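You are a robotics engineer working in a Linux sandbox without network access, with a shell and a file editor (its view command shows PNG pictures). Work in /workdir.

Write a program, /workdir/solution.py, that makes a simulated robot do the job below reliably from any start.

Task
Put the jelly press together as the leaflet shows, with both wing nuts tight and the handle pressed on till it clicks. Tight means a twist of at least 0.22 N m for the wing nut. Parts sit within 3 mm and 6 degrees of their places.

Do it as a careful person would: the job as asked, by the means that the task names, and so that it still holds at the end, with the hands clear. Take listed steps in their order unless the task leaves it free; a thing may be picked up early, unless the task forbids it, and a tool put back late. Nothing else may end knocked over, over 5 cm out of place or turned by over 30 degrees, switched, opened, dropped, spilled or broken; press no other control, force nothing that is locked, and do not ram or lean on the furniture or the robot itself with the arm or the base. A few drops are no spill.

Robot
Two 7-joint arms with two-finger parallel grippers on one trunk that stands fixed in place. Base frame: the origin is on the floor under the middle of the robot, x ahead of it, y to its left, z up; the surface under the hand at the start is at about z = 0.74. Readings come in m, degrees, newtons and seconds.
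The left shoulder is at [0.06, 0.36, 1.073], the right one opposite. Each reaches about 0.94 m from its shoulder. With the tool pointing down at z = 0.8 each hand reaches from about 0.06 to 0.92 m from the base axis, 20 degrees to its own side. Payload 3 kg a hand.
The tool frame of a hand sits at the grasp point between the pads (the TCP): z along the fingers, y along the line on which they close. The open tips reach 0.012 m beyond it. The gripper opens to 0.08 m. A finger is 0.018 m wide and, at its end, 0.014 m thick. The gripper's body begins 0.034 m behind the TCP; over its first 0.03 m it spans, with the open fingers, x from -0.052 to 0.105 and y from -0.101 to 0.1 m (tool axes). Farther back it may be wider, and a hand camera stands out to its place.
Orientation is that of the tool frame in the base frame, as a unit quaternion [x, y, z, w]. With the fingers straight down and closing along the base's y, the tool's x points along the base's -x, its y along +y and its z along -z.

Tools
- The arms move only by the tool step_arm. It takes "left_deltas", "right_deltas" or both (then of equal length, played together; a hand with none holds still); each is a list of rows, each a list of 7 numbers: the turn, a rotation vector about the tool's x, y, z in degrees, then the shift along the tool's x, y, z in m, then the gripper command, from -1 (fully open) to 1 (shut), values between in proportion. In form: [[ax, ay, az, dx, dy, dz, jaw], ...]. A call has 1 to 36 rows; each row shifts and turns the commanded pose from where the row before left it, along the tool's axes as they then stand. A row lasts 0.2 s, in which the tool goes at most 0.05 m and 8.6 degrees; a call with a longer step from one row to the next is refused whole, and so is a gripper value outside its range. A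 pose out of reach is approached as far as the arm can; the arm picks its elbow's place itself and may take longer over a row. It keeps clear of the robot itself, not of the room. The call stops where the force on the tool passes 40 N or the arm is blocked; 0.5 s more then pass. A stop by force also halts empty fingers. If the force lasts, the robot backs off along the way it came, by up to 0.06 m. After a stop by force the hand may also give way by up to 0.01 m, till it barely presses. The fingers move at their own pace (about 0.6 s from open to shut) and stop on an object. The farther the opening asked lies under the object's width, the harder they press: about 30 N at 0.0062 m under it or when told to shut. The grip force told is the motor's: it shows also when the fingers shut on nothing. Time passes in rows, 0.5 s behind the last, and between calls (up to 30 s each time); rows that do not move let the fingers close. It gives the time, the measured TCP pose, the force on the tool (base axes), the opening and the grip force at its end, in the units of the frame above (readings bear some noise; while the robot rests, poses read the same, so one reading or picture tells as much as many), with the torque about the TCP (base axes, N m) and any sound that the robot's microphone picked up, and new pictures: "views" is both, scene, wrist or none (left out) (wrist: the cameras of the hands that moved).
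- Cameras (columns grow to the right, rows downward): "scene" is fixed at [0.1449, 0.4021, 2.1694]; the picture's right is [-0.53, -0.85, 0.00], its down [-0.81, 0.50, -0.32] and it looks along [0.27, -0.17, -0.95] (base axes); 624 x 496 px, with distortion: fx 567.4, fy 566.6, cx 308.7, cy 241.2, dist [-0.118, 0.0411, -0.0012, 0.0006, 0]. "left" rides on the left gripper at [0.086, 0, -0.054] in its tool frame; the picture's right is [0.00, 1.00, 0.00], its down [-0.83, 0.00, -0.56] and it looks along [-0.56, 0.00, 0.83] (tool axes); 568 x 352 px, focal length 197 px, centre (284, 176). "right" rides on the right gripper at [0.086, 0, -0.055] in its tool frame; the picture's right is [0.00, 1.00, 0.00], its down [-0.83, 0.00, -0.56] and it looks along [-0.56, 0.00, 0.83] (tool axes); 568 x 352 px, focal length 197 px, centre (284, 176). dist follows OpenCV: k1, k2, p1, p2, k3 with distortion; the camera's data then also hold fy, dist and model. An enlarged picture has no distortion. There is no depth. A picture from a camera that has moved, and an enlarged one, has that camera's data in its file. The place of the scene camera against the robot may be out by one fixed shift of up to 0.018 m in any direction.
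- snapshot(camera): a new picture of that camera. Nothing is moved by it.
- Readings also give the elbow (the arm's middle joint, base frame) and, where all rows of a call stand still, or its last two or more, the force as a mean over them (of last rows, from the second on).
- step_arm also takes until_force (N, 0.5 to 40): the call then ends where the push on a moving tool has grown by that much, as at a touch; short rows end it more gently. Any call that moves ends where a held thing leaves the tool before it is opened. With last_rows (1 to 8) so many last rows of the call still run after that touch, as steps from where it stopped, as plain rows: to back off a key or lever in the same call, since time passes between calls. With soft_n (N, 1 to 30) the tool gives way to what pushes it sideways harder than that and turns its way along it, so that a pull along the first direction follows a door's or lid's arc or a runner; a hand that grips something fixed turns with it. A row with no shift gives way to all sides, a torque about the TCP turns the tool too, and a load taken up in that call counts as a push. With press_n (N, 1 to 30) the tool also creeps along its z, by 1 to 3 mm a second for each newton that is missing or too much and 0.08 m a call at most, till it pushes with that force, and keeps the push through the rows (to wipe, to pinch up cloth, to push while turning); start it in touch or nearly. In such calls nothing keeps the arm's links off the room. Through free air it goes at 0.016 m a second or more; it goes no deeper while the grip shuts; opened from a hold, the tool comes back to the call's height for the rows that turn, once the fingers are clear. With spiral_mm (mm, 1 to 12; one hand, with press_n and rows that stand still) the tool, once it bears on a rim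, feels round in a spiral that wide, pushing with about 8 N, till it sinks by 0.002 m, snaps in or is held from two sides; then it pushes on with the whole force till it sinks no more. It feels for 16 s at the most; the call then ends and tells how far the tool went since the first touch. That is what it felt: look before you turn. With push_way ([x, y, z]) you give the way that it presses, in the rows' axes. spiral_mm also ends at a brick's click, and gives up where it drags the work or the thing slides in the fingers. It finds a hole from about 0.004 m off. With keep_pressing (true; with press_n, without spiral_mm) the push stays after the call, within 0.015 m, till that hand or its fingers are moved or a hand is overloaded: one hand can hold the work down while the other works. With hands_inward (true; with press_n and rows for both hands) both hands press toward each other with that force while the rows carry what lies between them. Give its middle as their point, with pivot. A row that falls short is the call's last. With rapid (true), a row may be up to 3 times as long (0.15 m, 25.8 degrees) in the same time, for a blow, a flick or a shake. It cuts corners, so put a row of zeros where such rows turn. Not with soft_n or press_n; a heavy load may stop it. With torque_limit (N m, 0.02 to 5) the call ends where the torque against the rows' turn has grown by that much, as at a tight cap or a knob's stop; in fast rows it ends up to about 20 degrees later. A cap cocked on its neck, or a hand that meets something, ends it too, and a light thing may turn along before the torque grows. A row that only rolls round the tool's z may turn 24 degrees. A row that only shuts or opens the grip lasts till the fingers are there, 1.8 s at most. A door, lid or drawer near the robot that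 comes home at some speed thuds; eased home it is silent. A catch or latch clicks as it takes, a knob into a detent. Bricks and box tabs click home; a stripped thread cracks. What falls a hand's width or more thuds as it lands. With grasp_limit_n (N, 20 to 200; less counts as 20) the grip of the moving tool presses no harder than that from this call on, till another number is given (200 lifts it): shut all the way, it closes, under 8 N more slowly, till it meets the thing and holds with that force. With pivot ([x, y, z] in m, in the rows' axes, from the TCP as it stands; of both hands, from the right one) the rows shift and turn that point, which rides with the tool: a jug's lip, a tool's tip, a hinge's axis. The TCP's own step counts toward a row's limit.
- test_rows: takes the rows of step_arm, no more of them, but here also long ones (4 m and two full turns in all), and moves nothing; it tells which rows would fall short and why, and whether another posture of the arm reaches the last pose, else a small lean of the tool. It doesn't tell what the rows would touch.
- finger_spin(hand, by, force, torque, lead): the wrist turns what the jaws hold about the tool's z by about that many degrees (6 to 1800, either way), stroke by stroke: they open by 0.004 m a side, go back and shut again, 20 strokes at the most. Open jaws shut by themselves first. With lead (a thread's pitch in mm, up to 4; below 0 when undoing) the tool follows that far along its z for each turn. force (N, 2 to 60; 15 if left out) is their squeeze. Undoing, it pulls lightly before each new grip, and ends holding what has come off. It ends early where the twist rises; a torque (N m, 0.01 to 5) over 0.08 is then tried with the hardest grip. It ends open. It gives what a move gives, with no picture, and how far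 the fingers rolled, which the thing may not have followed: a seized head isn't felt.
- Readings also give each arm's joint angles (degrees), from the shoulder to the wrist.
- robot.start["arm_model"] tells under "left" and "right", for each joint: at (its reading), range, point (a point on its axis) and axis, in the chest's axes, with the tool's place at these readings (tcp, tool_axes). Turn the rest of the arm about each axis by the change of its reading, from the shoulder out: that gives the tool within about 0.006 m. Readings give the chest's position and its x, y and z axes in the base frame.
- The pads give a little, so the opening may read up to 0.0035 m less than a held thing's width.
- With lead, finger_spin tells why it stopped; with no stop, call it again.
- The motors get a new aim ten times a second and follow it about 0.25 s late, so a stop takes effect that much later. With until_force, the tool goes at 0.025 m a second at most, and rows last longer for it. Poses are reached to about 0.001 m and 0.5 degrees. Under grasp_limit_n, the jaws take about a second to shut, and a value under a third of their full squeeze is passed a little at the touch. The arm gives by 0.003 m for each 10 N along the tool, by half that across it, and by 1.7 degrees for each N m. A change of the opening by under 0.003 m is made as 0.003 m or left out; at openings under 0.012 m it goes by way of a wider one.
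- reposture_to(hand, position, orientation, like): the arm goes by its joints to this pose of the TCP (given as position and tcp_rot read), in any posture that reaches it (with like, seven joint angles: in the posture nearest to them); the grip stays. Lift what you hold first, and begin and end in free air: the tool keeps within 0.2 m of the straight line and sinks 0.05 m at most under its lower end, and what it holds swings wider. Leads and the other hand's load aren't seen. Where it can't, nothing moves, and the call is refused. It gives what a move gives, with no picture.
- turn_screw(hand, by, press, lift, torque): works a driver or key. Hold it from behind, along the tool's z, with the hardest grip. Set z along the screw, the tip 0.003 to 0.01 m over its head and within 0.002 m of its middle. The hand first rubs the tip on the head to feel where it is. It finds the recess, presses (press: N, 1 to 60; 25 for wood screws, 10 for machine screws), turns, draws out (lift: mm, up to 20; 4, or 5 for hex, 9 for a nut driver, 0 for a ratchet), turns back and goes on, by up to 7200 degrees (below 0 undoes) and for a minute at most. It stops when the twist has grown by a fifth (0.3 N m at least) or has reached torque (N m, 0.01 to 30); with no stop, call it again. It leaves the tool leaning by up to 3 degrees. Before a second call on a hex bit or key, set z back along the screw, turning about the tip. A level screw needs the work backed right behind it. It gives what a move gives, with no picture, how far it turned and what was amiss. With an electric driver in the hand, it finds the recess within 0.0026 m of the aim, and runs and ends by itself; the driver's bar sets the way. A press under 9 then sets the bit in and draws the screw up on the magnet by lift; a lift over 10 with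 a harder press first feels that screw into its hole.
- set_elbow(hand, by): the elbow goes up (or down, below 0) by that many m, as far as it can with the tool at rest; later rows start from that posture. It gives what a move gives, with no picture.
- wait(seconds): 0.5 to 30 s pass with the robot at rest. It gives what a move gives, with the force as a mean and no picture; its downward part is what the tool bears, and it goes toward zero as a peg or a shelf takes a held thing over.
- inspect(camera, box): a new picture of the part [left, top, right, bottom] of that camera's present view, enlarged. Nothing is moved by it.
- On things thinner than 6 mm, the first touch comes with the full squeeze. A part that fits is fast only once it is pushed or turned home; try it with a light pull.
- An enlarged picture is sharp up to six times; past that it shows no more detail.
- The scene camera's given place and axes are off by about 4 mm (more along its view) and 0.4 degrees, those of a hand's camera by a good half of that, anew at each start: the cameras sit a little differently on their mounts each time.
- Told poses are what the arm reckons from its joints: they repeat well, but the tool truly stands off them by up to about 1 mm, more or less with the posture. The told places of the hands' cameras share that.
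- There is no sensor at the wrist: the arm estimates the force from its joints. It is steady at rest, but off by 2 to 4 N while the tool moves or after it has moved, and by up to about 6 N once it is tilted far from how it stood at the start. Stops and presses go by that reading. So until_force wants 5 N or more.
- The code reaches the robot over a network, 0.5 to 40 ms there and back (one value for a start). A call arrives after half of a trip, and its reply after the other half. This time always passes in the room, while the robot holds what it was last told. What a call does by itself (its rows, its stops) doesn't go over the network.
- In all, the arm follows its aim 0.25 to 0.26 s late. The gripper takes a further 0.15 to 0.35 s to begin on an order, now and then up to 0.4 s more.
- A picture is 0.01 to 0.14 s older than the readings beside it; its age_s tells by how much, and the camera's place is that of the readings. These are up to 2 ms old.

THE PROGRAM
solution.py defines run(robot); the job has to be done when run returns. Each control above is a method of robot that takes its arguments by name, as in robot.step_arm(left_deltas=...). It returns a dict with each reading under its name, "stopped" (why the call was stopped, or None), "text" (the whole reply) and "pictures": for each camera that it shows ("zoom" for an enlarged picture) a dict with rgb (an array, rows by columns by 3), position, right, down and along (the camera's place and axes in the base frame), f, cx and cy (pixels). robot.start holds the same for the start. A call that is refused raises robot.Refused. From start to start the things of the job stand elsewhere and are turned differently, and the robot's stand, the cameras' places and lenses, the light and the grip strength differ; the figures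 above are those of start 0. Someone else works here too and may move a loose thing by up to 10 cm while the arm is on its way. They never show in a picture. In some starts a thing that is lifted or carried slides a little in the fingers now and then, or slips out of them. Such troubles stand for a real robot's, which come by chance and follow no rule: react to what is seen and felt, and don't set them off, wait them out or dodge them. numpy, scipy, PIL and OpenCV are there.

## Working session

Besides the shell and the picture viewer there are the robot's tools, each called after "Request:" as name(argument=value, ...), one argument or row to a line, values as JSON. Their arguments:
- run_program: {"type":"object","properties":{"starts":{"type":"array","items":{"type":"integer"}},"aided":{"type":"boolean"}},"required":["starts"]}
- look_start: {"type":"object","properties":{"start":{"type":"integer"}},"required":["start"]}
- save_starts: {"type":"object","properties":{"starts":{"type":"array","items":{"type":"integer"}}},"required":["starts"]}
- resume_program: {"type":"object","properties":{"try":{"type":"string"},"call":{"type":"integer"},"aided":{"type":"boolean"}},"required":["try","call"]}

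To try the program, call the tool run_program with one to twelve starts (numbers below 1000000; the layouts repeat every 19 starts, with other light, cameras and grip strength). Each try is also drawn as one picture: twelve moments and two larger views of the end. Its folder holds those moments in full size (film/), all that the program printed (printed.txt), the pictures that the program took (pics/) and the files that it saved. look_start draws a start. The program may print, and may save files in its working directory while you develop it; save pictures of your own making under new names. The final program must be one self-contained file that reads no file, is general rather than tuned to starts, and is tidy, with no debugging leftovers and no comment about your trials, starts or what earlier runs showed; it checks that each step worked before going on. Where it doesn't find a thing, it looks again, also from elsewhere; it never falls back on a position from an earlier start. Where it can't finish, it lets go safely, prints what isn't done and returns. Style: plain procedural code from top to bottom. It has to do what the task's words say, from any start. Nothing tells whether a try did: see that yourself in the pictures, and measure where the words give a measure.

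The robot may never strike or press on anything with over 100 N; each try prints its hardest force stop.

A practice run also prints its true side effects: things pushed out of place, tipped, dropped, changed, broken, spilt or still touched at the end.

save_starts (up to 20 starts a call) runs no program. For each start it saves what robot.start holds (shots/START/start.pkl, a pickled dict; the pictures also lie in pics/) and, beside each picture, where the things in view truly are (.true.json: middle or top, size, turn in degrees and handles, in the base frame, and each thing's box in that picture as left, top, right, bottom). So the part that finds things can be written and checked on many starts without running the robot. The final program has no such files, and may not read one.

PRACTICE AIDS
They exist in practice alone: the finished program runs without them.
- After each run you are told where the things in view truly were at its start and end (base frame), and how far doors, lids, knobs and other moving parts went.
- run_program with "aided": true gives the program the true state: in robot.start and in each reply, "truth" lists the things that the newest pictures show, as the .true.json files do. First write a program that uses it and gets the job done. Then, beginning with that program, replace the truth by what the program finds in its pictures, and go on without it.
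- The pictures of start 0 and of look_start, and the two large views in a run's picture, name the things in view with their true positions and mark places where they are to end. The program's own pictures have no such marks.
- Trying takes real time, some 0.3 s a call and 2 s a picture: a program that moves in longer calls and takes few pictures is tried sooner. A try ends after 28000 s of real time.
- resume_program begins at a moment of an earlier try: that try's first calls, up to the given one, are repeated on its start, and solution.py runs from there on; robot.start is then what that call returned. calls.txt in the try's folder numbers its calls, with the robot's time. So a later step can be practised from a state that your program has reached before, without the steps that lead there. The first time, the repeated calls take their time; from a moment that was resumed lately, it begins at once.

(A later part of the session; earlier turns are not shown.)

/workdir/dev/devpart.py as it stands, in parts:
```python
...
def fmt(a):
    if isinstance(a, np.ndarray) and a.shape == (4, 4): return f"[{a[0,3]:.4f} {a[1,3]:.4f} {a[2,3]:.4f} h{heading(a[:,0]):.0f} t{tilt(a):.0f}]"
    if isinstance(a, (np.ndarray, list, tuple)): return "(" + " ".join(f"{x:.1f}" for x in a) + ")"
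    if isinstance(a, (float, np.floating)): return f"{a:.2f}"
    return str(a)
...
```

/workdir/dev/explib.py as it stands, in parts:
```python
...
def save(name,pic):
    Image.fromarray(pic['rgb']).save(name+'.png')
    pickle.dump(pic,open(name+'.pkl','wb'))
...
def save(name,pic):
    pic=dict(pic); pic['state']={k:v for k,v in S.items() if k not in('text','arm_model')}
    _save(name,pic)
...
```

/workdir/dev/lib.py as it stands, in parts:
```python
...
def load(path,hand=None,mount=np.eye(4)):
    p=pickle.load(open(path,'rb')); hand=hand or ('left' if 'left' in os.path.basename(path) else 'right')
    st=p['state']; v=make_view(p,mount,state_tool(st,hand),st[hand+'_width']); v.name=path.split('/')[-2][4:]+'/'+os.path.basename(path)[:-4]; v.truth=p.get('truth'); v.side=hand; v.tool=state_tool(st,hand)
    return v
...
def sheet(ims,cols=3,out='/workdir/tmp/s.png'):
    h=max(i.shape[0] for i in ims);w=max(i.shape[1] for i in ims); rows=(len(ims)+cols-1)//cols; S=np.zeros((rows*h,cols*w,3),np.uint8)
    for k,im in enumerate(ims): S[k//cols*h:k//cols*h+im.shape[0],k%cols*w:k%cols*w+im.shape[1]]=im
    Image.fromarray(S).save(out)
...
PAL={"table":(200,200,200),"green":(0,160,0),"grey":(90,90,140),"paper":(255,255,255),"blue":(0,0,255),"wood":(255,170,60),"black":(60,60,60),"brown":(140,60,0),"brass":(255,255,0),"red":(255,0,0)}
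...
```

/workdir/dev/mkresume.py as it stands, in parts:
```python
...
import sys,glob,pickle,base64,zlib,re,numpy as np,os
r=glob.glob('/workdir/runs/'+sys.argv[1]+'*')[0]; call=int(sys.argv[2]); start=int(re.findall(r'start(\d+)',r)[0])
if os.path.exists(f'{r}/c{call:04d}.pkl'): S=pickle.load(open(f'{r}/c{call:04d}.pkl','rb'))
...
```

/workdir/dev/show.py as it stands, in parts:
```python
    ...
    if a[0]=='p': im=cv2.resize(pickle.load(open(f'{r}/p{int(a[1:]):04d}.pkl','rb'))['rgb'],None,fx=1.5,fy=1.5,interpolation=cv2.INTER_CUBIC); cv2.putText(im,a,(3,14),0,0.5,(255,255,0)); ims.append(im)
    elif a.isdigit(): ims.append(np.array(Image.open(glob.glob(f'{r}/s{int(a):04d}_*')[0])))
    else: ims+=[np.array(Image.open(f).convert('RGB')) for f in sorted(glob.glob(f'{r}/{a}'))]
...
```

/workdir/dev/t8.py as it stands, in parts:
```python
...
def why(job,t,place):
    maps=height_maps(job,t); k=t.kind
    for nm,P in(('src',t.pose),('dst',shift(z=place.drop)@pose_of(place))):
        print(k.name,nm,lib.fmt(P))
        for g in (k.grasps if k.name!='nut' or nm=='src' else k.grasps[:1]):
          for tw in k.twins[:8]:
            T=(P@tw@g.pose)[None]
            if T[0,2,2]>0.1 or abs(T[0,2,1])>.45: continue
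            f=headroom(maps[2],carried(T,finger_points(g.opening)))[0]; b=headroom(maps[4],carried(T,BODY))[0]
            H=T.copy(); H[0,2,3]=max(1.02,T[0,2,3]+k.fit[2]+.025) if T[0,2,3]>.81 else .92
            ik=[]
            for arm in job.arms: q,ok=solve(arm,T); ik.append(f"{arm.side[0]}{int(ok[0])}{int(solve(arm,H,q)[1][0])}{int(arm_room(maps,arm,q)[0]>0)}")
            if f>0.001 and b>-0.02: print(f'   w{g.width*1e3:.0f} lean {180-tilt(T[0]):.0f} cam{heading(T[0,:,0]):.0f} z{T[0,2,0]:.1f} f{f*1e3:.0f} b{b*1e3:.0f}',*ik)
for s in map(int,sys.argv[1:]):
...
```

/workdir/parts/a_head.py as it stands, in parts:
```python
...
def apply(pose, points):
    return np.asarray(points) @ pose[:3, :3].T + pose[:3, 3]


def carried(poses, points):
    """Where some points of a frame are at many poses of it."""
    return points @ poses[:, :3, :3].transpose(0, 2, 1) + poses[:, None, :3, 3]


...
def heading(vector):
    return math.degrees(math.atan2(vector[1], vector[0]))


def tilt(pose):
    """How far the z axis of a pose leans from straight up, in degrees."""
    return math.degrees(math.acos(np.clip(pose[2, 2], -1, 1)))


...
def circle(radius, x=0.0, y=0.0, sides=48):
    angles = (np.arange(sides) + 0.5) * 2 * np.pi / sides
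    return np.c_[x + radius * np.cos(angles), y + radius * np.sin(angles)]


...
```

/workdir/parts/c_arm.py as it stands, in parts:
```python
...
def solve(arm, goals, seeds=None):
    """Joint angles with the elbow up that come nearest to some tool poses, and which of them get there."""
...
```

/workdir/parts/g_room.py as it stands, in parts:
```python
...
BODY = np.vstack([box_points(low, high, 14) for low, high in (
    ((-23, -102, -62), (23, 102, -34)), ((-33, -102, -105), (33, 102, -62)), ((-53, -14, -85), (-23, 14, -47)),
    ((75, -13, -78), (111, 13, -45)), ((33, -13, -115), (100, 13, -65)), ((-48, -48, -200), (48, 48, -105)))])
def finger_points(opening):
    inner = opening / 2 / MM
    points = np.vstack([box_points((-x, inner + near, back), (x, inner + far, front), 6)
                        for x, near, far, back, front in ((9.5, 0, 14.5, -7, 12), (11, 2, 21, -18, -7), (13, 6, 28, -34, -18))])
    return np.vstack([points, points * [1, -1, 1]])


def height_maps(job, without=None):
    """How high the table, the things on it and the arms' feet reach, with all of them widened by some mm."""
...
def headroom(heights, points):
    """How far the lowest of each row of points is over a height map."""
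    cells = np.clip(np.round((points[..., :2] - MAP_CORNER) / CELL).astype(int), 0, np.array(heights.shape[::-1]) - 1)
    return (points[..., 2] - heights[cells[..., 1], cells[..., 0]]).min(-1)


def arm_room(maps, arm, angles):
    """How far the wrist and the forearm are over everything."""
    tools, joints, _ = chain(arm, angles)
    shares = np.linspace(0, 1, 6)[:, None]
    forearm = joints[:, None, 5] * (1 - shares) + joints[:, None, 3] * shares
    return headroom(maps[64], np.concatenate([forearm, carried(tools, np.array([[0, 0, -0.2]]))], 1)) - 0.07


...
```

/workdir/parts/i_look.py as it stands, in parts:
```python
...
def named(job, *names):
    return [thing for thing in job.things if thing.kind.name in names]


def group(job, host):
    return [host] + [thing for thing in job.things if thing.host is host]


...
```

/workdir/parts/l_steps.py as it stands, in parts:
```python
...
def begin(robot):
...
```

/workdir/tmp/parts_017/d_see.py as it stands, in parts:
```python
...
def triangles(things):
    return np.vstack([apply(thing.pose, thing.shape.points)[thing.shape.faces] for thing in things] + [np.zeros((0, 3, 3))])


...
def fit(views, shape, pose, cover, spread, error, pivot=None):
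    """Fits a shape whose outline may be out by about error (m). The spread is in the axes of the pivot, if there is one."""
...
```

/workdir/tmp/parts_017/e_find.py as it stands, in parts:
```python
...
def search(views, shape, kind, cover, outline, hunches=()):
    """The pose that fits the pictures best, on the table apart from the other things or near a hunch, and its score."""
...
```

View /workdir/tmp/s.png

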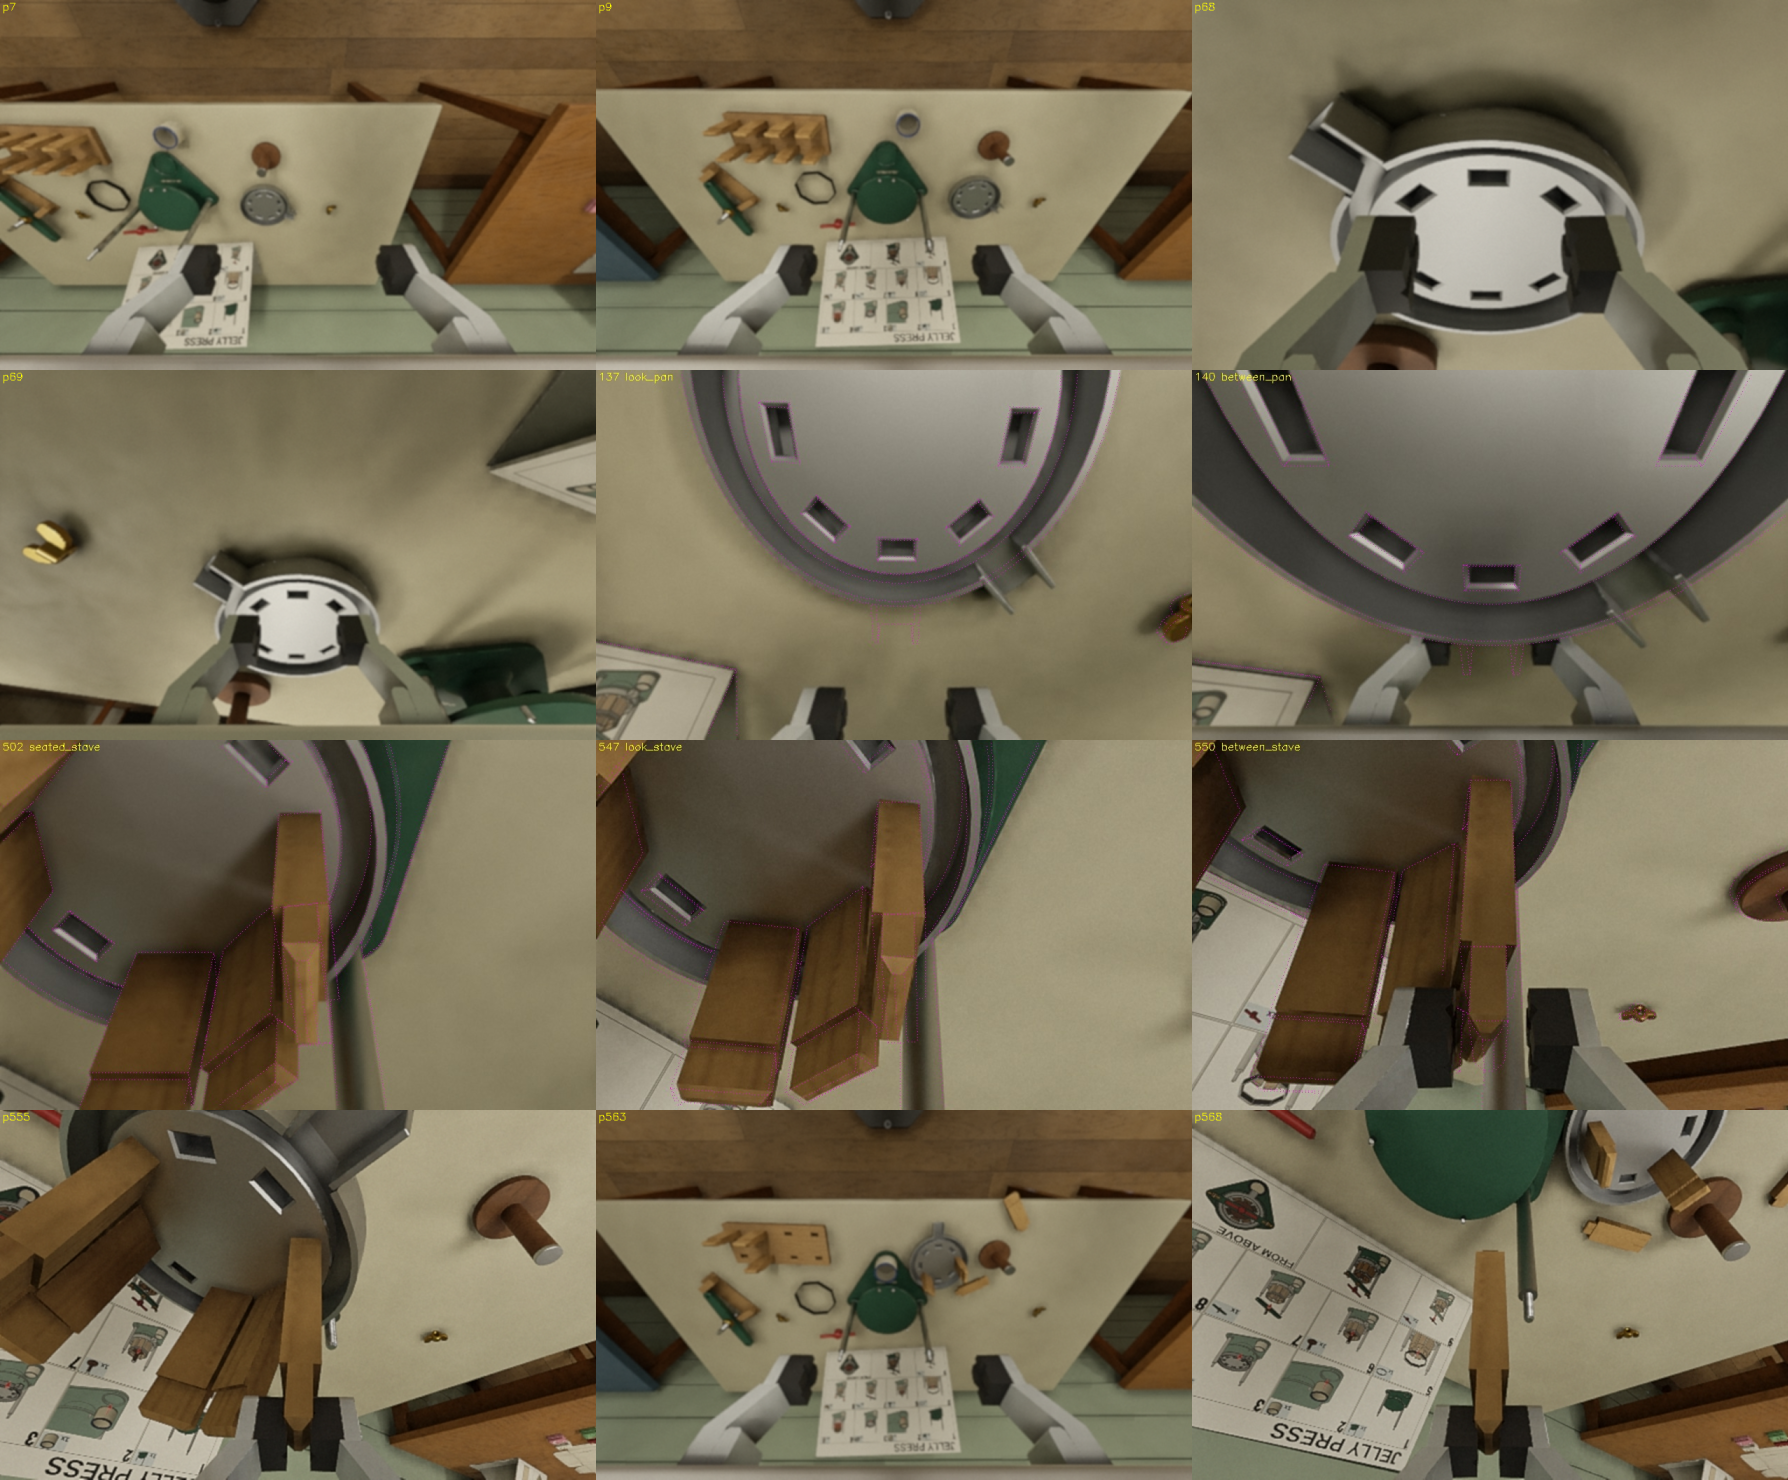

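```bash
cd /workdir; for s in 3 5 7; do echo == $s; grep -E "PLAN|SETBACK|STOP|HEARD|search|again|wide|pull|between 0.[0-6]|seated 0.[0-6]" runs/028_start$s/log.txt | grep -v "PLAN stave" | awk '!(seen[$2 $3 $4 $5 $6]++ > 1)' | cut -c1-125 | head -48; done
```

```text
== 3
  18 search base 1.74 [0.6495 -0.0023 0.7399 h-92 t0]
  18 search leaflet 1.32 [0.8770 0.0276 0.7415 h1 t0]
  18 search rack 1.61 [0.4532 -0.3115 0.7403 h-1 t0]
  18 search pan 1.19 [0.6848 0.2330 0.7398 h-90 t0]
  18 search beam 1.74 [0.6300 -0.4869 0.7592 h-171 t0]
  18 search rest 1.64 [0.6555 -0.4199 0.7401 h-0 t0]
  18 search ram 1.36 [0.6583 0.4304 0.7402 h-1 t0]
  18 search hoop 1.42 [0.6388 -0.2064 0.7400 h41 t0]
  18 search cup 1.46 [0.5108 0.2655 0.7400 h-1 t0]
  18 search handle 1.74 [0.6053 -0.3315 0.7400 h10 t0]
  18 search nut 1.55 [0.6073 0.5116 0.7490 h-5 t90]
  18 search nut 1.52 [0.8020 -0.0649 0.7490 h-100 t90]
  18 PLAN cup 1.03 right 54.00 0.00 True [0.5108 0.2655 0.7780 h-121 t180]
  40 PLAN pan 1.20 left 26.40 0.00 True [0.6020 0.2337 0.7559 h180 t180]
  48   again 1.04 (-0.6 0.4 -0.0 0.1 0.0 -0.2)
 245 PLAN hoop 0.82 right 3.00 0.00 True [0.6735 -0.2467 0.7615 h-139 t180]
 250   again 1.07 (1.3 0.6 -1.7 -0.1 0.0 0.7)
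 266 PLAN ram 0.61 left 24.00 0.00 True [0.6583 0.4304 0.8312 h-166 t180]
 288 PLAN beam 0.81 right 9.00 0.00 True [0.6303 -0.4868 0.8252 h99 t180]
 310 PLAN nut 15.10 left 41.60 2.00 False [0.6059 0.4967 0.7569 h85 t140]
 317   again 1.76 (-2.9 -1.4 -1.0 -0.0 3.4 -0.0)
 320   between 0.04 (2.3 0.6 -0.4 -0.2 0.8 0.1)
 320 SETBACK the nut isn't between the fingers
 335 search nut 1.45 [0.6595 0.4574 0.7490 h-38 t90]
 335 PLAN nut 14.74 left 41.60 1.39 False [0.6504 0.4455 0.7567 h-128 t155]
 342   again 0.89 (-1.5 0.1 -3.7 0.0 -4.3 -0.0)
 343   wide 1.45 [0.6600 0.4615 0.7489 h-41 t90]
 346   between 0.33 (-0.4 -0.0 -0.1 -0.6 -1.4 -1.5)
 346 SETBACK the nut isn't between the fingers
 361 PLAN nut 15.43 left 41.60 2.56 False [0.6521 0.4451 0.7565 h51 t130]
 368   again 1.54 (-7.7 0.0 1.0 -0.0 15.6 0.0)
 368 PLAN nut 15.45 left 41.60 2.56 False [0.6490 0.4470 0.7565 h66 t130]
 373   again 1.45 (0.8 0.3 0.1 -0.0 -0.1 -0.0)
 388 PLAN nut 1.13 right 41.60 0.00 True [0.4940 0.1700 0.7620 h-120 t180]
 396   again 1.77 (-1.7 -3.2 -0.8 -0.1 -0.1 -16.6)
 396 PLAN nut 1.13 right 41.60 0.00 True [0.4971 0.1719 0.7612 h-137 t180]
 401   again 1.78 (-0.1 0.3 -0.2 0.0 0.1 -0.1)
 423   pull 0.00 (0.8 -0.7 0.5) 5.65
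 473   STOP stopped in row 19 (right hand): the torque grew by the amount asked; the commanded pose is now the measured on
 475   STOP stopped in row 8 (right hand): the torque grew by the amount asked; the commanded pose is now the measured one
 476   STOP stopped in row 1 (right hand): the held thing left the tool; the commanded pose is now the measured one
 479 SETBACK no hand can bring the nut to its place
 494 SETBACK no hand can bring the nut to its place
== 5
  18 search base 1.74 [0.5994 0.1478 0.7397 h-84 t0]
  18 search leaflet 1.30 [0.8877 0.0872 0.7414 h4 t0]
  18 search rack 1.58 [0.5006 -0.1445 0.7397 h0 t0]
  18 search pan 1.45 [0.6999 0.4336 0.7401 h-88 t0]
  18 search beam 1.71 [0.5190 -0.3505 0.7572 h-178 t0]
  18 search rest 1.68 [0.6590 -0.2697 0.7399 h-0 t0]
  18 search ram 1.75 [0.4338 0.3538 0.7400 h-1 t0]
  18 search hoop 1.52 [0.6413 -0.1078 0.7399 h38 t0]
  18 search cup 0.66 [0.6882 0.2250 0.7670 h91 t90]
  18 search handle 1.72 [0.8091 -0.1742 0.7400 h21 t0]
  18 search nut 1.30 [0.8358 0.5550 0.7400 h12 t0]
  18 search nut 1.35 [0.7695 -0.0249 0.7400 h147 t0]
  32 search cup 1.26 [0.7628 0.2409 0.7399 h-1 t0]
  32 PLAN cup 2.31 left 54.00 0.14 True [0.7628 0.2409 0.7799 h164 t165]
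  56 PLAN pan 1.17 left 26.40 0.00 True [0.6171 0.4310 0.7562 h-178 t180]
  64   between 0.65 (0.3 0.3 -0.5 0.3 0.1 -0.0)
 276 PLAN hoop 0.90 left 3.00 0.00 True [0.5993 -0.1403 0.7614 h128 t180]
 282   again 1.08 (-0.8 0.9 -1.6 0.0 0.0 -44.7)
 299 PLAN ram 1.26 left 24.00 0.14 True [0.4338 0.3537 0.8329 h179 t165]
 319 PLAN beam 1.40 right 9.00 0.14 True [0.5190 -0.3503 0.8251 h-88 t165]
 341 PLAN nut 12.66 right 41.60 0.00 False [0.7675 -0.0282 0.7620 h-122 t180]
 345   again 1.72 (-0.2 3.9 7.4 90.0 -3.5 -3.5)
 345 SETBACK no hand can bring the nut to its place
 360 SETBACK no hand can bring the nut to its place
== 7
  18 search base 1.73 [0.4937 0.1385 0.7398 h86 t0]
  18 search leaflet 1.28 [0.8085 0.2378 0.7421 h3 t0]
  18 search rack 1.67 [0.4746 -0.1497 0.7394 h-180 t0]
  18 search pan 1.47 [0.6744 0.4336 0.7399 h-66 t0]
  18 search beam 1.46 [0.6592 -0.1812 0.7648 h-1 t112]
  18 search rest 1.73 [0.6599 -0.2691 0.7397 h180 t0]
  18 search ram 1.66 [0.6973 0.6027 0.7401 h0 t0]
  18 search hoop 1.52 [0.6218 -0.0735 0.7398 h9 t0]
  18 search cup 1.55 [0.4551 0.3265 0.7399 h1 t0]
  18 search handle 1.76 [0.3982 -0.1058 0.7399 h90 t0]
  18 search nut 1.49 [0.4323 0.4607 0.7489 h-112 t90]
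  18 search nut 1.41 [0.6894 -0.3506 0.7489 h-179 t90]
  18 PLAN cup 1.30 left 54.00 0.14 True [0.4551 0.3265 0.7798 h-119 t165]
  42 PLAN pan 1.53 left 26.40 0.00 True [0.5985 0.4005 0.7560 h-156 t180]
 261 PLAN hoop 0.89 right 3.00 0.00 True [0.6300 -0.1259 0.7613 h-171 t180]
 270 SETBACK the right hand didn't get through
 286 PLAN hoop 1.07 left 3.00 0.14 True [0.6496 -0.0298 0.7612 h146 t165]
 310 PLAN ram 0.56 left 24.00 0.00 True [0.6973 0.6027 0.8311 h-165 t180]
 330 PLAN beam 20.85 right 12.70 3.27 False [0.6560 -0.1687 0.7824 h-90 t180]
 338   again 1.56 (-1.7 -6.0 13.1 0.0 165.6 69.1)
 338 PLAN beam 1.04 right 9.00 0.00 True [0.6545 -0.1867 0.8223 h-90 t180]
 358 PLAN nut 18.03 left 41.60 2.00 False [0.4184 0.4663 0.7569 h-22 t140]
 361 SETBACK the left arm has no free way
 373 PLAN nut 21.03 left 41.60 3.50 False [0.4184 0.4663 0.7569 h-22 t140]
 376 SETBACK the left arm has no free way
 388 PLAN nut 22.19 right 41.60 1.00 False [0.6891 -0.3356 0.7539 h91 t180]
 392   again 1.71 (2.4 -1.6 -3.8 -0.0 -3.1 -0.0)
 406 PLAN nut 13.28 right 41.60 1.39 False [0.6540 -0.0490 0.7567 h-90 t155]
 411   again 1.05 (-5.5 -0.2 0.7 0.0 15.3 0.0)
 411 PLAN nut 13.30 right 41.60 1.39 False [0.6524 -0.0492 0.7565 h-75 t155]
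 416   again 1.06 (2.9 -1.5 -1.1 -0.1 -15.7 0.0)
 416 PLAN nut 23.28 left 41.60 1.39 False [0.4184 0.4663 0.7566 h158 t155]
 423   again 1.72 (-0.9 -2.7 -0.1 -0.0 -1.1 0.0)
 437 PLAN nut 13.86 right 41.60 1.39 False [0.4825 0.3710 0.7567 h-120 t155]
 444   again 1.02 (6.6 -0.2 2.9 0.0 -15.1 -0.0)
 444 PLAN nut 23.18 left 41.60 1.39 False [0.4836 0.3676 0.7564 h-135 t155]
 451   again 1.35 (-3.3 -1.5 -1.1 0.0 12.1 -0.0)
 454   between 0.57 (0.0 0.6 -0.8 -0.1 3.0 -3.1)
 465 PLAN nut 13.86 right 41.60 1.39 False [0.4825 0.3710 0.7567 h-120 t155]
 472   again 0.90 (-1.8 -0.7 9.9 0.0 14.4 -0.0)
 473   wide 1.29 [0.4808 0.3747 0.7490 h-10 t90]
 473 PLAN nut 23.24 left 41.60 1.39 False [0.4782 0.3600 0.7567 h-100 t155]
 480   again 1.35 (3.4 -1.3 -3.3 0.0 -9.1 -0.0)
 483   between 0.44 (-0.2 1.5 -1.6 -0.6 0.0 -0.2)
 483 SETBACK the nut isn't between the fingers
 498 PLAN nut 32.46 left 16.00 4.14 False [0.4821 0.3699 0.7551 h-19 t165]
 504   again 0.84 (4.6 1.1 0.2 -0.0 -10.4 0.0)
 505   wide 1.41 [0.4895 0.3759 0.7490 h-30 t90]
```

```bash
cd /workdir; cat > dev/show2.py <<'E'
import sys,glob,pickle,cv2,numpy as np
from PIL import Image
# show2.py cols scale run:item ...
cols=int(sys.argv[1]); sc=float(sys.argv[2]); ims=[]
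for a in sys.argv[3:]:
    if ':' in a: run,a=a.split(':'); r=glob.glob('/workdir/runs/'+run)[0]
    if a[0]=='p' or (a.isdigit() and not glob.glob(f'{r}/s{int(a):04d}_*')):
        im=cv2.resize(pickle.load(open(f'{r}/p{int(a.lstrip("p")):04d}.pkl','rb'))['rgb'],None,fx=1.5,fy=1.5,interpolation=cv2.INTER_CUBIC); cv2.putText(im,'p'+a.lstrip('p'),(3,14),0,0.5,(255,255,0)); new=[im]
    elif a.isdigit(): new=[np.array(Image.open(glob.glob(f'{r}/s{int(a):04d}_*')[0]))]
    else: new=[np.array(Image.open(f).convert('RGB')) for f in sorted(glob.glob(f'{r}/{a}'))]
    for im in new: cv2.putText(im,r.split('/')[-1],(3,30),0,0.5,(255,255,0))
    ims+=new
ims=[cv2.resize(i,None,fx=sc,fy=sc,interpolation=cv2.INTER_AREA) for i in ims]
h=max(i.shape[0] for i in ims);w=max(i.shape[1] for i in ims); rows=(len(ims)+cols-1)//cols; S=np.zeros((rows*h,cols*w,3),np.uint8)
for k,im in enumerate(ims): S[k//cols*h:k//cols*h+im.shape[0],k%cols*w:k%cols*w+im.shape[1]]=im
Image.fromarray(S).save('/workdir/tmp/s.png')
E
python dev/show2.py 4 0.55 028_start3:317 320 342 346 368 373 028_start5:345 028_start7:392 411 416 444 451 454 472 480 483
```

```text
(no output)
```

View /workdir/tmp/s.png

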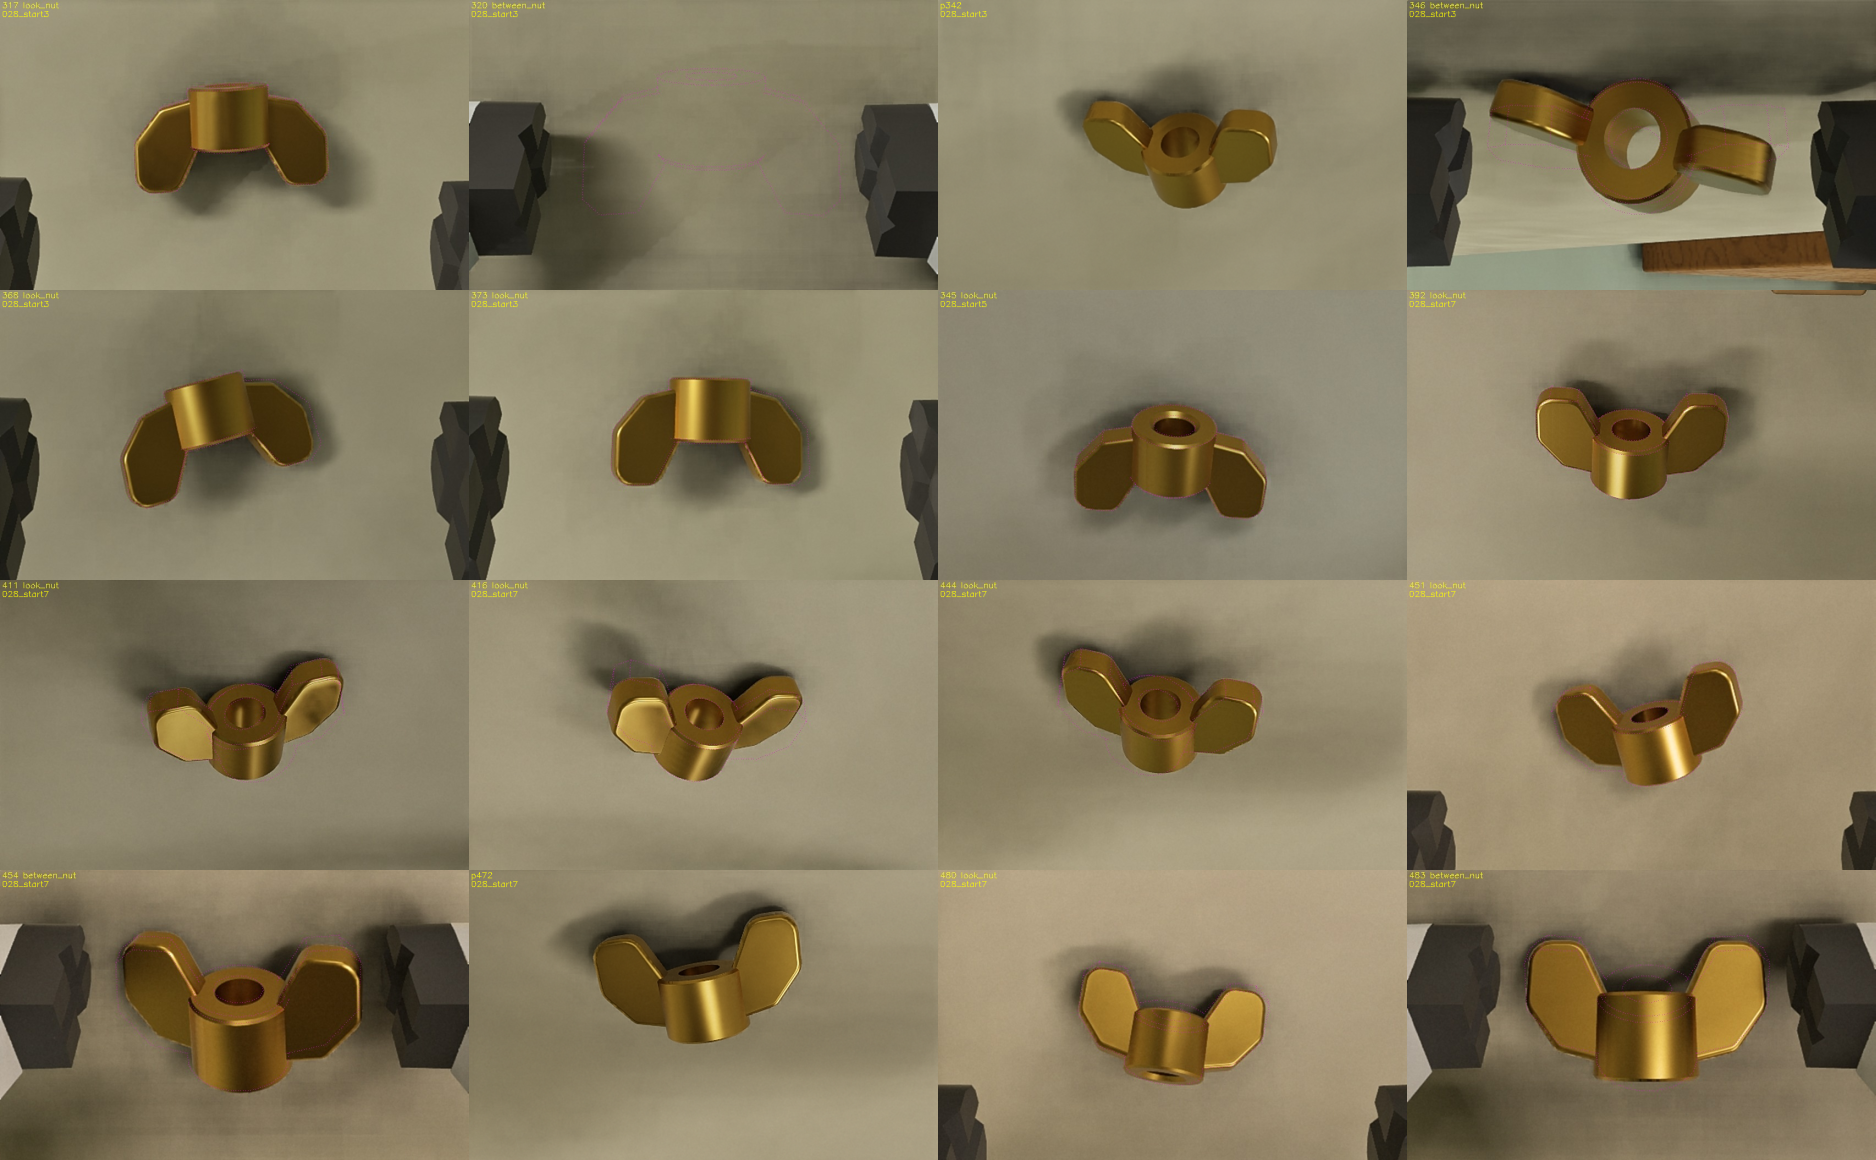

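```bash
cd /workdir; cat >> dev/lib.py <<'E'
def loadc(path):
    S=pickle.load(open(path,'rb')); job=begin(SimpleNamespace(start=S['start'])); job.outline=S['outline']; job.now.update(S['now'])
    for t,d in zip(job.things,S['things']): t.__dict__.update(d); t.host=None if d['host'] is None else job.things[d['host']]
    for a,d in zip(job.arms,S['arms']):
        a.__dict__.update(d)
        if a.load is not None: a.load=job.things[a.load]; a.grasp=a.load.grasps[a.grasp or 0]
    return job
def fmt(a):
    return f"[{a[0,3]:.4f} {a[1,3]:.4f} {a[2,3]:.4f} h{heading(a[:,0]):.0f} t{tilt(a):.0f}]"
def topview(job,text='',tools=()):
    cov=triangles([t for t in job.things if t.pose is not None]); col=np.concatenate([t.shape.colours for t in job.things if t.pose is not None])
    im=np.full((480,760,3),200,np.uint8); px=lambda p:np.stack([380-p[...,1]*500,560-p[...,0]*500],-1)
    cv2.polylines(im,[px(job.outline).astype(np.int32)],True,(0,0,0))
    for k in np.argsort(cov[...,2].max(1)): cv2.fillConvexPoly(im,np.round(px(cov[k])*16).astype(np.int32),PAL.get(col[k],(120,120,120)),cv2.LINE_8,4)
    for T in tools:
        for p in px(apply(T,BODY)).astype(int): cv2.circle(im,tuple(p.tolist()),0,(255,0,255))
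    for s in(1,-1): cv2.circle(im,tuple(px(np.array([0.06,0.36*s])).astype(int).tolist()),int(0.79*500),(90,90,90))
    cv2.putText(im,text,(3,14),0,0.5,(0,0,0)); return im
def why(job,t,P=None):
    maps=height_maps(job,t); k=t.kind; P=t.pose if P is None else P
    print(k.name,fmt(P))
    for g in t.grasps:
      for tw in k.twins[:8]:
        T=(P@tw@g.pose)[None]
        if T[0,2,2]>0.1 or abs(T[0,2,1])>.45: continue
        f=headroom(maps[2],carried(T,finger_points(g.opening)))[0]; b=headroom(maps[4],carried(T,BODY))[0]
        H=T.copy(); H[0,2,3]=max(1.02,T[0,2,3]+k.fit[2]+.025) if T[0,2,3]>.81 else .92
        ik=[]
        for arm in job.arms: q,ok=solve(arm,T); ik.append(f"{arm.side[0]}{int(ok[0])}{int(solve(arm,H,q)[1][0])}{int(arm_room(maps,arm,q)[0]>0)}")
        if f>-0.005: print(f'   w{g.width*1e3:.0f} lean {180-tilt(T[0]):.0f} cam{heading(T[0,:,0]):.0f} z{T[0,2,0]:.1f} f{f*1e3:.0f} b{b*1e3:.0f}',*ik)
E
cat > dev/t11.py <<'E'
from lib import *
ims=[]
for r,c,k in(('028_start3',479,11),('028_start5',345,11),('028_start7',358,10)):
    f=[x for x in sorted(glob.glob(f'/workdir/runs/{r}/c0*.pkl')) if int(x[-8:-4])<=c][-1]
    job=loadc(f); ims.append(topview(job,r))
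    for t in named(job,'nut'):
        if t.host is None and r!='028_start7': why(job,t)
for s in (6,17,0):
    job=begin(SimpleNamespace(start=pickle.load(open(f'/workdir/shots/{s}/start.pkl','rb'))))
    job.outline,P=pickle.load(open(f'/workdir/tmp/lay{s}.pkl','rb'))
    for t,(p,f) in zip(job.things,P): t.pose,t.found=p,f
    ims.append(topview(job,str(s)))
sheet(ims,2)
E
cd dev; python t11.py
```

```text
nut [0.8020 -0.0649 0.7490 h-100 t90]
   w42 lean 90 cam100 z1.0 f-4 b-301 l010 r110
   w42 lean 90 cam-80 z-1.0 f-4 b-305 l000 r000
   w42 lean 50 cam-10 z-0.8 f2 b-127 l000 r001
   w42 lean 40 cam-10 z-0.6 f2 b-103 l001 r000
   w42 lean 25 cam-10 z-0.4 f2 b-80 l000 r000
   w42 lean 0 cam-10 z0.0 f2 b-8 l000 r110
   w42 lean 25 cam-10 z0.4 f2 b-68 l110 r110
   w42 lean 40 cam-10 z0.6 f2 b-154 l110 r110
   w42 lean 50 cam-10 z0.8 f2 b-188 l010 r110
   w16 lean 45 cam-100 z-0.7 f2 b-38 l000 r111
   w16 lean 30 cam-100 z-0.5 f2 b-41 l000 r110
   w16 lean 15 cam-100 z-0.3 f2 b-108 l000 r110
   w16 lean 0 cam-100 z0.0 f3 b-111 l000 r110
   w16 lean 15 cam-100 z0.3 f2 b-120 l000 r000
   w16 lean 30 cam-100 z0.5 f2 b-128 l000 r000
   w16 lean 45 cam-100 z0.7 f2 b-138 l000 r000
   w42 lean 50 cam170 z-0.8 f2 b-239 l010 r010
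   w42 lean 40 cam170 z-0.6 f2 b-225 l110 r110
   w42 lean 25 cam170 z-0.4 f2 b-193 l110 r110
   w42 lean 0 cam170 z-0.0 f2 b-104 l000 r110
   w42 lean 25 cam170 z0.4 f2 b12 l000 r000
   w42 lean 40 cam170 z0.6 f2 b-37 l001 r000
   w42 lean 50 cam170 z0.8 f2 b-99 l001 r001
   w16 lean 45 cam-100 z-0.7 f2 b-38 l000 r111
   w16 lean 30 cam-100 z-0.5 f2 b-41 l000 r110
   w16 lean 15 cam-100 z-0.3 f2 b-108 l000 r110
   w16 lean 0 cam-100 z0.0 f3 b-111 l000 r110
   w16 lean 15 cam-100 z0.3 f2 b-120 l000 r000
   w16 lean 30 cam-100 z0.5 f2 b-128 l000 r000
   w16 lean 45 cam-100 z0.7 f2 b-138 l000 r000
nut [0.8358 0.5550 0.7400 h12 t0]
   w42 lean 0 cam102 z0.0 f10 b56 l011 r000
   w42 lean 0 cam-78 z-0.0 f10 b56 l011 r000
   w42 lean 90 cam180 z-1.0 f2 b-96 l000 r000
   w42 lean 90 cam180 z-1.0 f2 b-96 l000 r000
   w42 lean 65 cam102 z-0.9 f1 b-67 l000 r001
   w42 lean 65 cam-78 z-0.9 f1 b-67 l000 r000
   w42 lean 50 cam102 z-0.8 f0 b-41 l000 r001
   w42 lean 50 cam-78 z-0.8 f0 b-41 l000 r000
   w42 lean 40 cam102 z-0.6 f-0 b-22 l000 r001
   w42 lean 40 cam-78 z-0.6 f-0 b-22 l001 r000
   w42 lean 40 cam102 z0.6 f-0 b17 l001 r000
   w42 lean 40 cam-78 z0.6 f-0 b17 l000 r001
   w42 lean 50 cam102 z0.8 f0 b5 l000 r000
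   w42 lean 50 cam-78 z0.8 f0 b5 l000 r001
   w42 lean 65 cam102 z0.9 f1 b-13 l000 r000
   w42 lean 65 cam-78 z0.9 f1 b-13 l000 r001
   w42 lean 90 cam-0 z1.0 f2 b-38 l000 r000
   w42 lean 90 cam-0 z1.0 f2 b-38 l000 r001
nut [0.7657 -0.0316 0.7474 h144 t90]
   w42 lean 50 cam-126 z-0.8 f0 b-41 l000 r111
   w42 lean 40 cam-126 z-0.6 f0 b-21 l010 r111
   w42 lean 25 cam-126 z-0.4 f0 b9 l010 r111
   w42 lean 0 cam-126 z0.0 f0 b46 l000 r111
   w42 lean 25 cam-126 z0.4 f0 b20 l000 r000
   w42 lean 40 cam-126 z0.6 f0 b-12 l000 r000
   w42 lean 50 cam-126 z0.8 f0 b-27 l000 r001
   w16 lean 45 cam144 z-0.7 f1 b-100 l000 r110
   w16 lean 30 cam144 z-0.5 f1 b-1 l110 r111
   w16 lean 15 cam144 z-0.3 f1 b30 l110 r111
   w16 lean 0 cam144 z0.0 f1 b47 l000 r111
   w16 lean 15 cam144 z0.3 f1 b42 l000 r001
   w16 lean 30 cam143 z0.5 f1 b25 l000 r000
   w16 lean 45 cam143 z0.7 f1 b-11 l000 r000
   w42 lean 50 cam54 z-0.8 f0 b-41 l000 r000
   w42 lean 40 cam54 z-0.6 f0 b-22 l000 r000
   w42 lean 25 cam54 z-0.4 f0 b9 l000 r000
   w42 lean 0 cam54 z-0.0 f0 b46 l000 r001
   w42 lean 25 cam54 z0.4 f0 b35 l010 r001
   w42 lean 40 cam54 z0.6 f0 b17 l010 r011
   w42 lean 50 cam54 z0.8 f0 b5 l000 r000
   w16 lean 45 cam144 z-0.7 f1 b-100 l000 r110
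   w16 lean 30 cam144 z-0.5 f1 b-1 l110 r111
   w16 lean 15 cam144 z-0.3 f1 b30 l110 r111
   w16 lean 0 cam144 z0.0 f1 b47 l000 r111
   w16 lean 15 cam144 z0.3 f1 b42 l000 r001
   w16 lean 30 cam143 z0.5 f1 b25 l000 r000
   w16 lean 45 cam143 z0.7 f1 b-11 l000 r000
```

View /workdir/tmp/s.png

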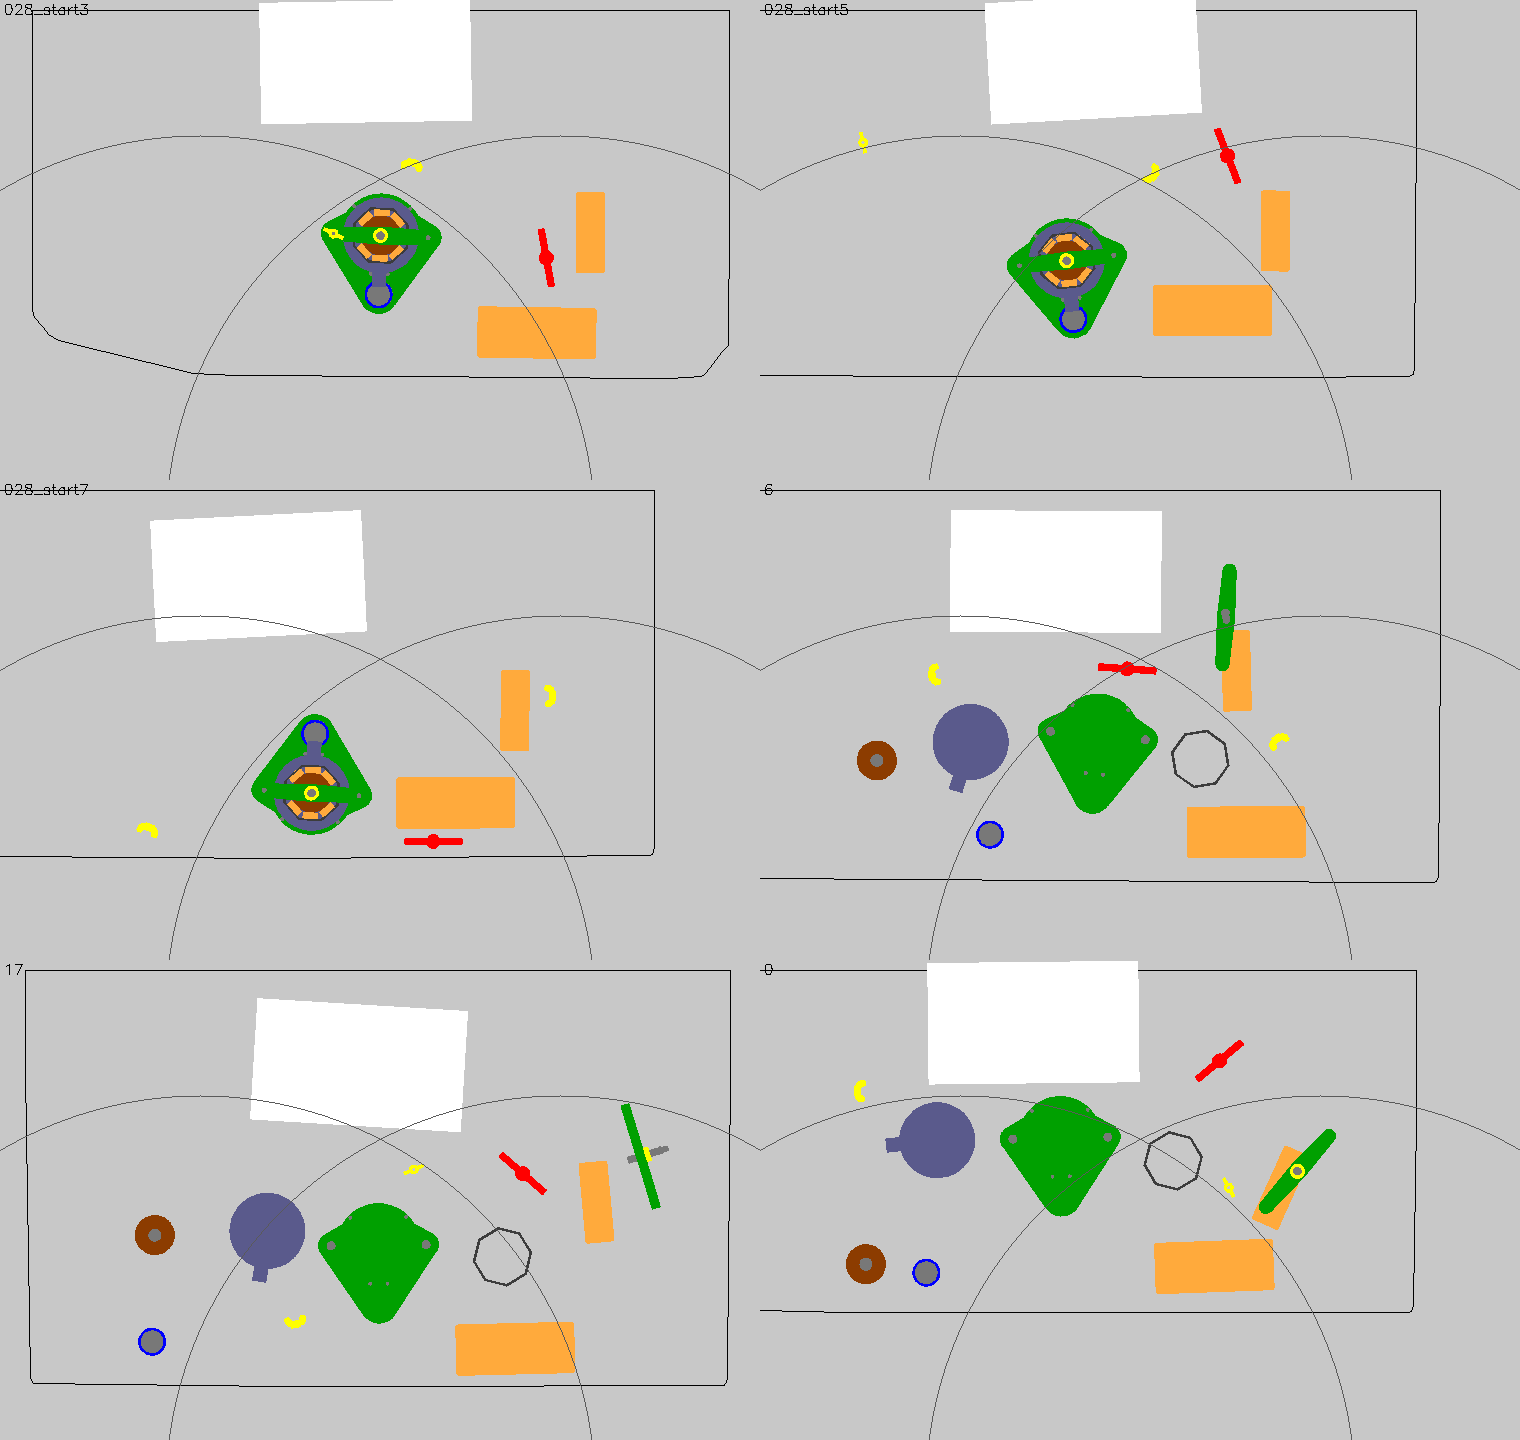

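```bash
cd /workdir; for s in 1 3 5 7; do ls -l --time-style=+%T runs/028_start$s/p0006.pkl runs/028_start$s/log.txt runs/028_start$s/film.png 2>/dev/null | awk '{printf "%s %s  ",$6,$7}'; echo; done; cat > dev/slides.py <<'E'
import sys,re,glob
for r in sys.argv[1:]:
  for f in sorted(glob.glob(f'/workdir/runs/{r}*/log.txt')):
    cur='';n=0;out=[]
    for l in open(f):
        w=l.split()
        if len(w)>2 and w[1]=='gripped': cur=w[2]; n+=1
        m=re.search(r'load (again )?([\d.]+) \((.*)\)',l)
        if m:
            d=[float(x) for x in m.group(3).split()]
            if max(map(abs,d[:3]))>2.6 or max(map(abs,d[3:]))>2.5 or float(m.group(2))<0.7: out.append(f"{w[0]} {cur} {m.group(2)} {m.group(3)}")
        if 'slipped' in l or 'thud' in l: out.append(l.strip()[:60])
    print(f.split('/')[-2],n,'grips',*out,sep='\n   ' if out else ' ')
E
python dev/slides.py 028 017 016 015 014; tail -5 runs/028_start3/calls.txt
```

```text
00:00:00 runs/028_start1/film.png  21:16:30 runs/028_start1/log.txt  20:50:22 runs/028_start1/p0006.pkl  
00:00:00 runs/028_start3/film.png  21:15:16 runs/028_start3/log.txt  
00:00:00 runs/028_start5/film.png  21:08:35 runs/028_start5/log.txt  
00:00:00 runs/028_start7/film.png  21:10:05 runs/028_start7/log.txt  
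028_start1
   11
   grips
   413   HEARD heard: thud
   413 SETBACK the stave slipped out of the fingers
   557   HEARD heard: thud
028_start3
   15
   grips
   57 pan 0.78 -3.1 0.4 0.9 0.1 -0.3 0.2
028_start5 13 grips
028_start7
   16
   grips
   84 stave 0.93 -1.6 0.2 3.5 -0.2 -0.1 -0.1
   459 nut 0.75 -0.2 -0.9 -0.3 -7.0 0.8 -3.6
017_start16
   14
   grips
   113 stave 0.92 -1.8 -0.1 2.8 -0.6 -0.1 -0.0
017_start2 3 grips
016_start17 0 grips
015_start16 0 grips
014_start16 1 grips
014_start2 8 grips
633 1021.9 s reposture_to
634 1021.9 s snapshot
635 1029.3 s reposture_to
636 1031.2 s reposture_to
637 1032.0 s reposture_to
```

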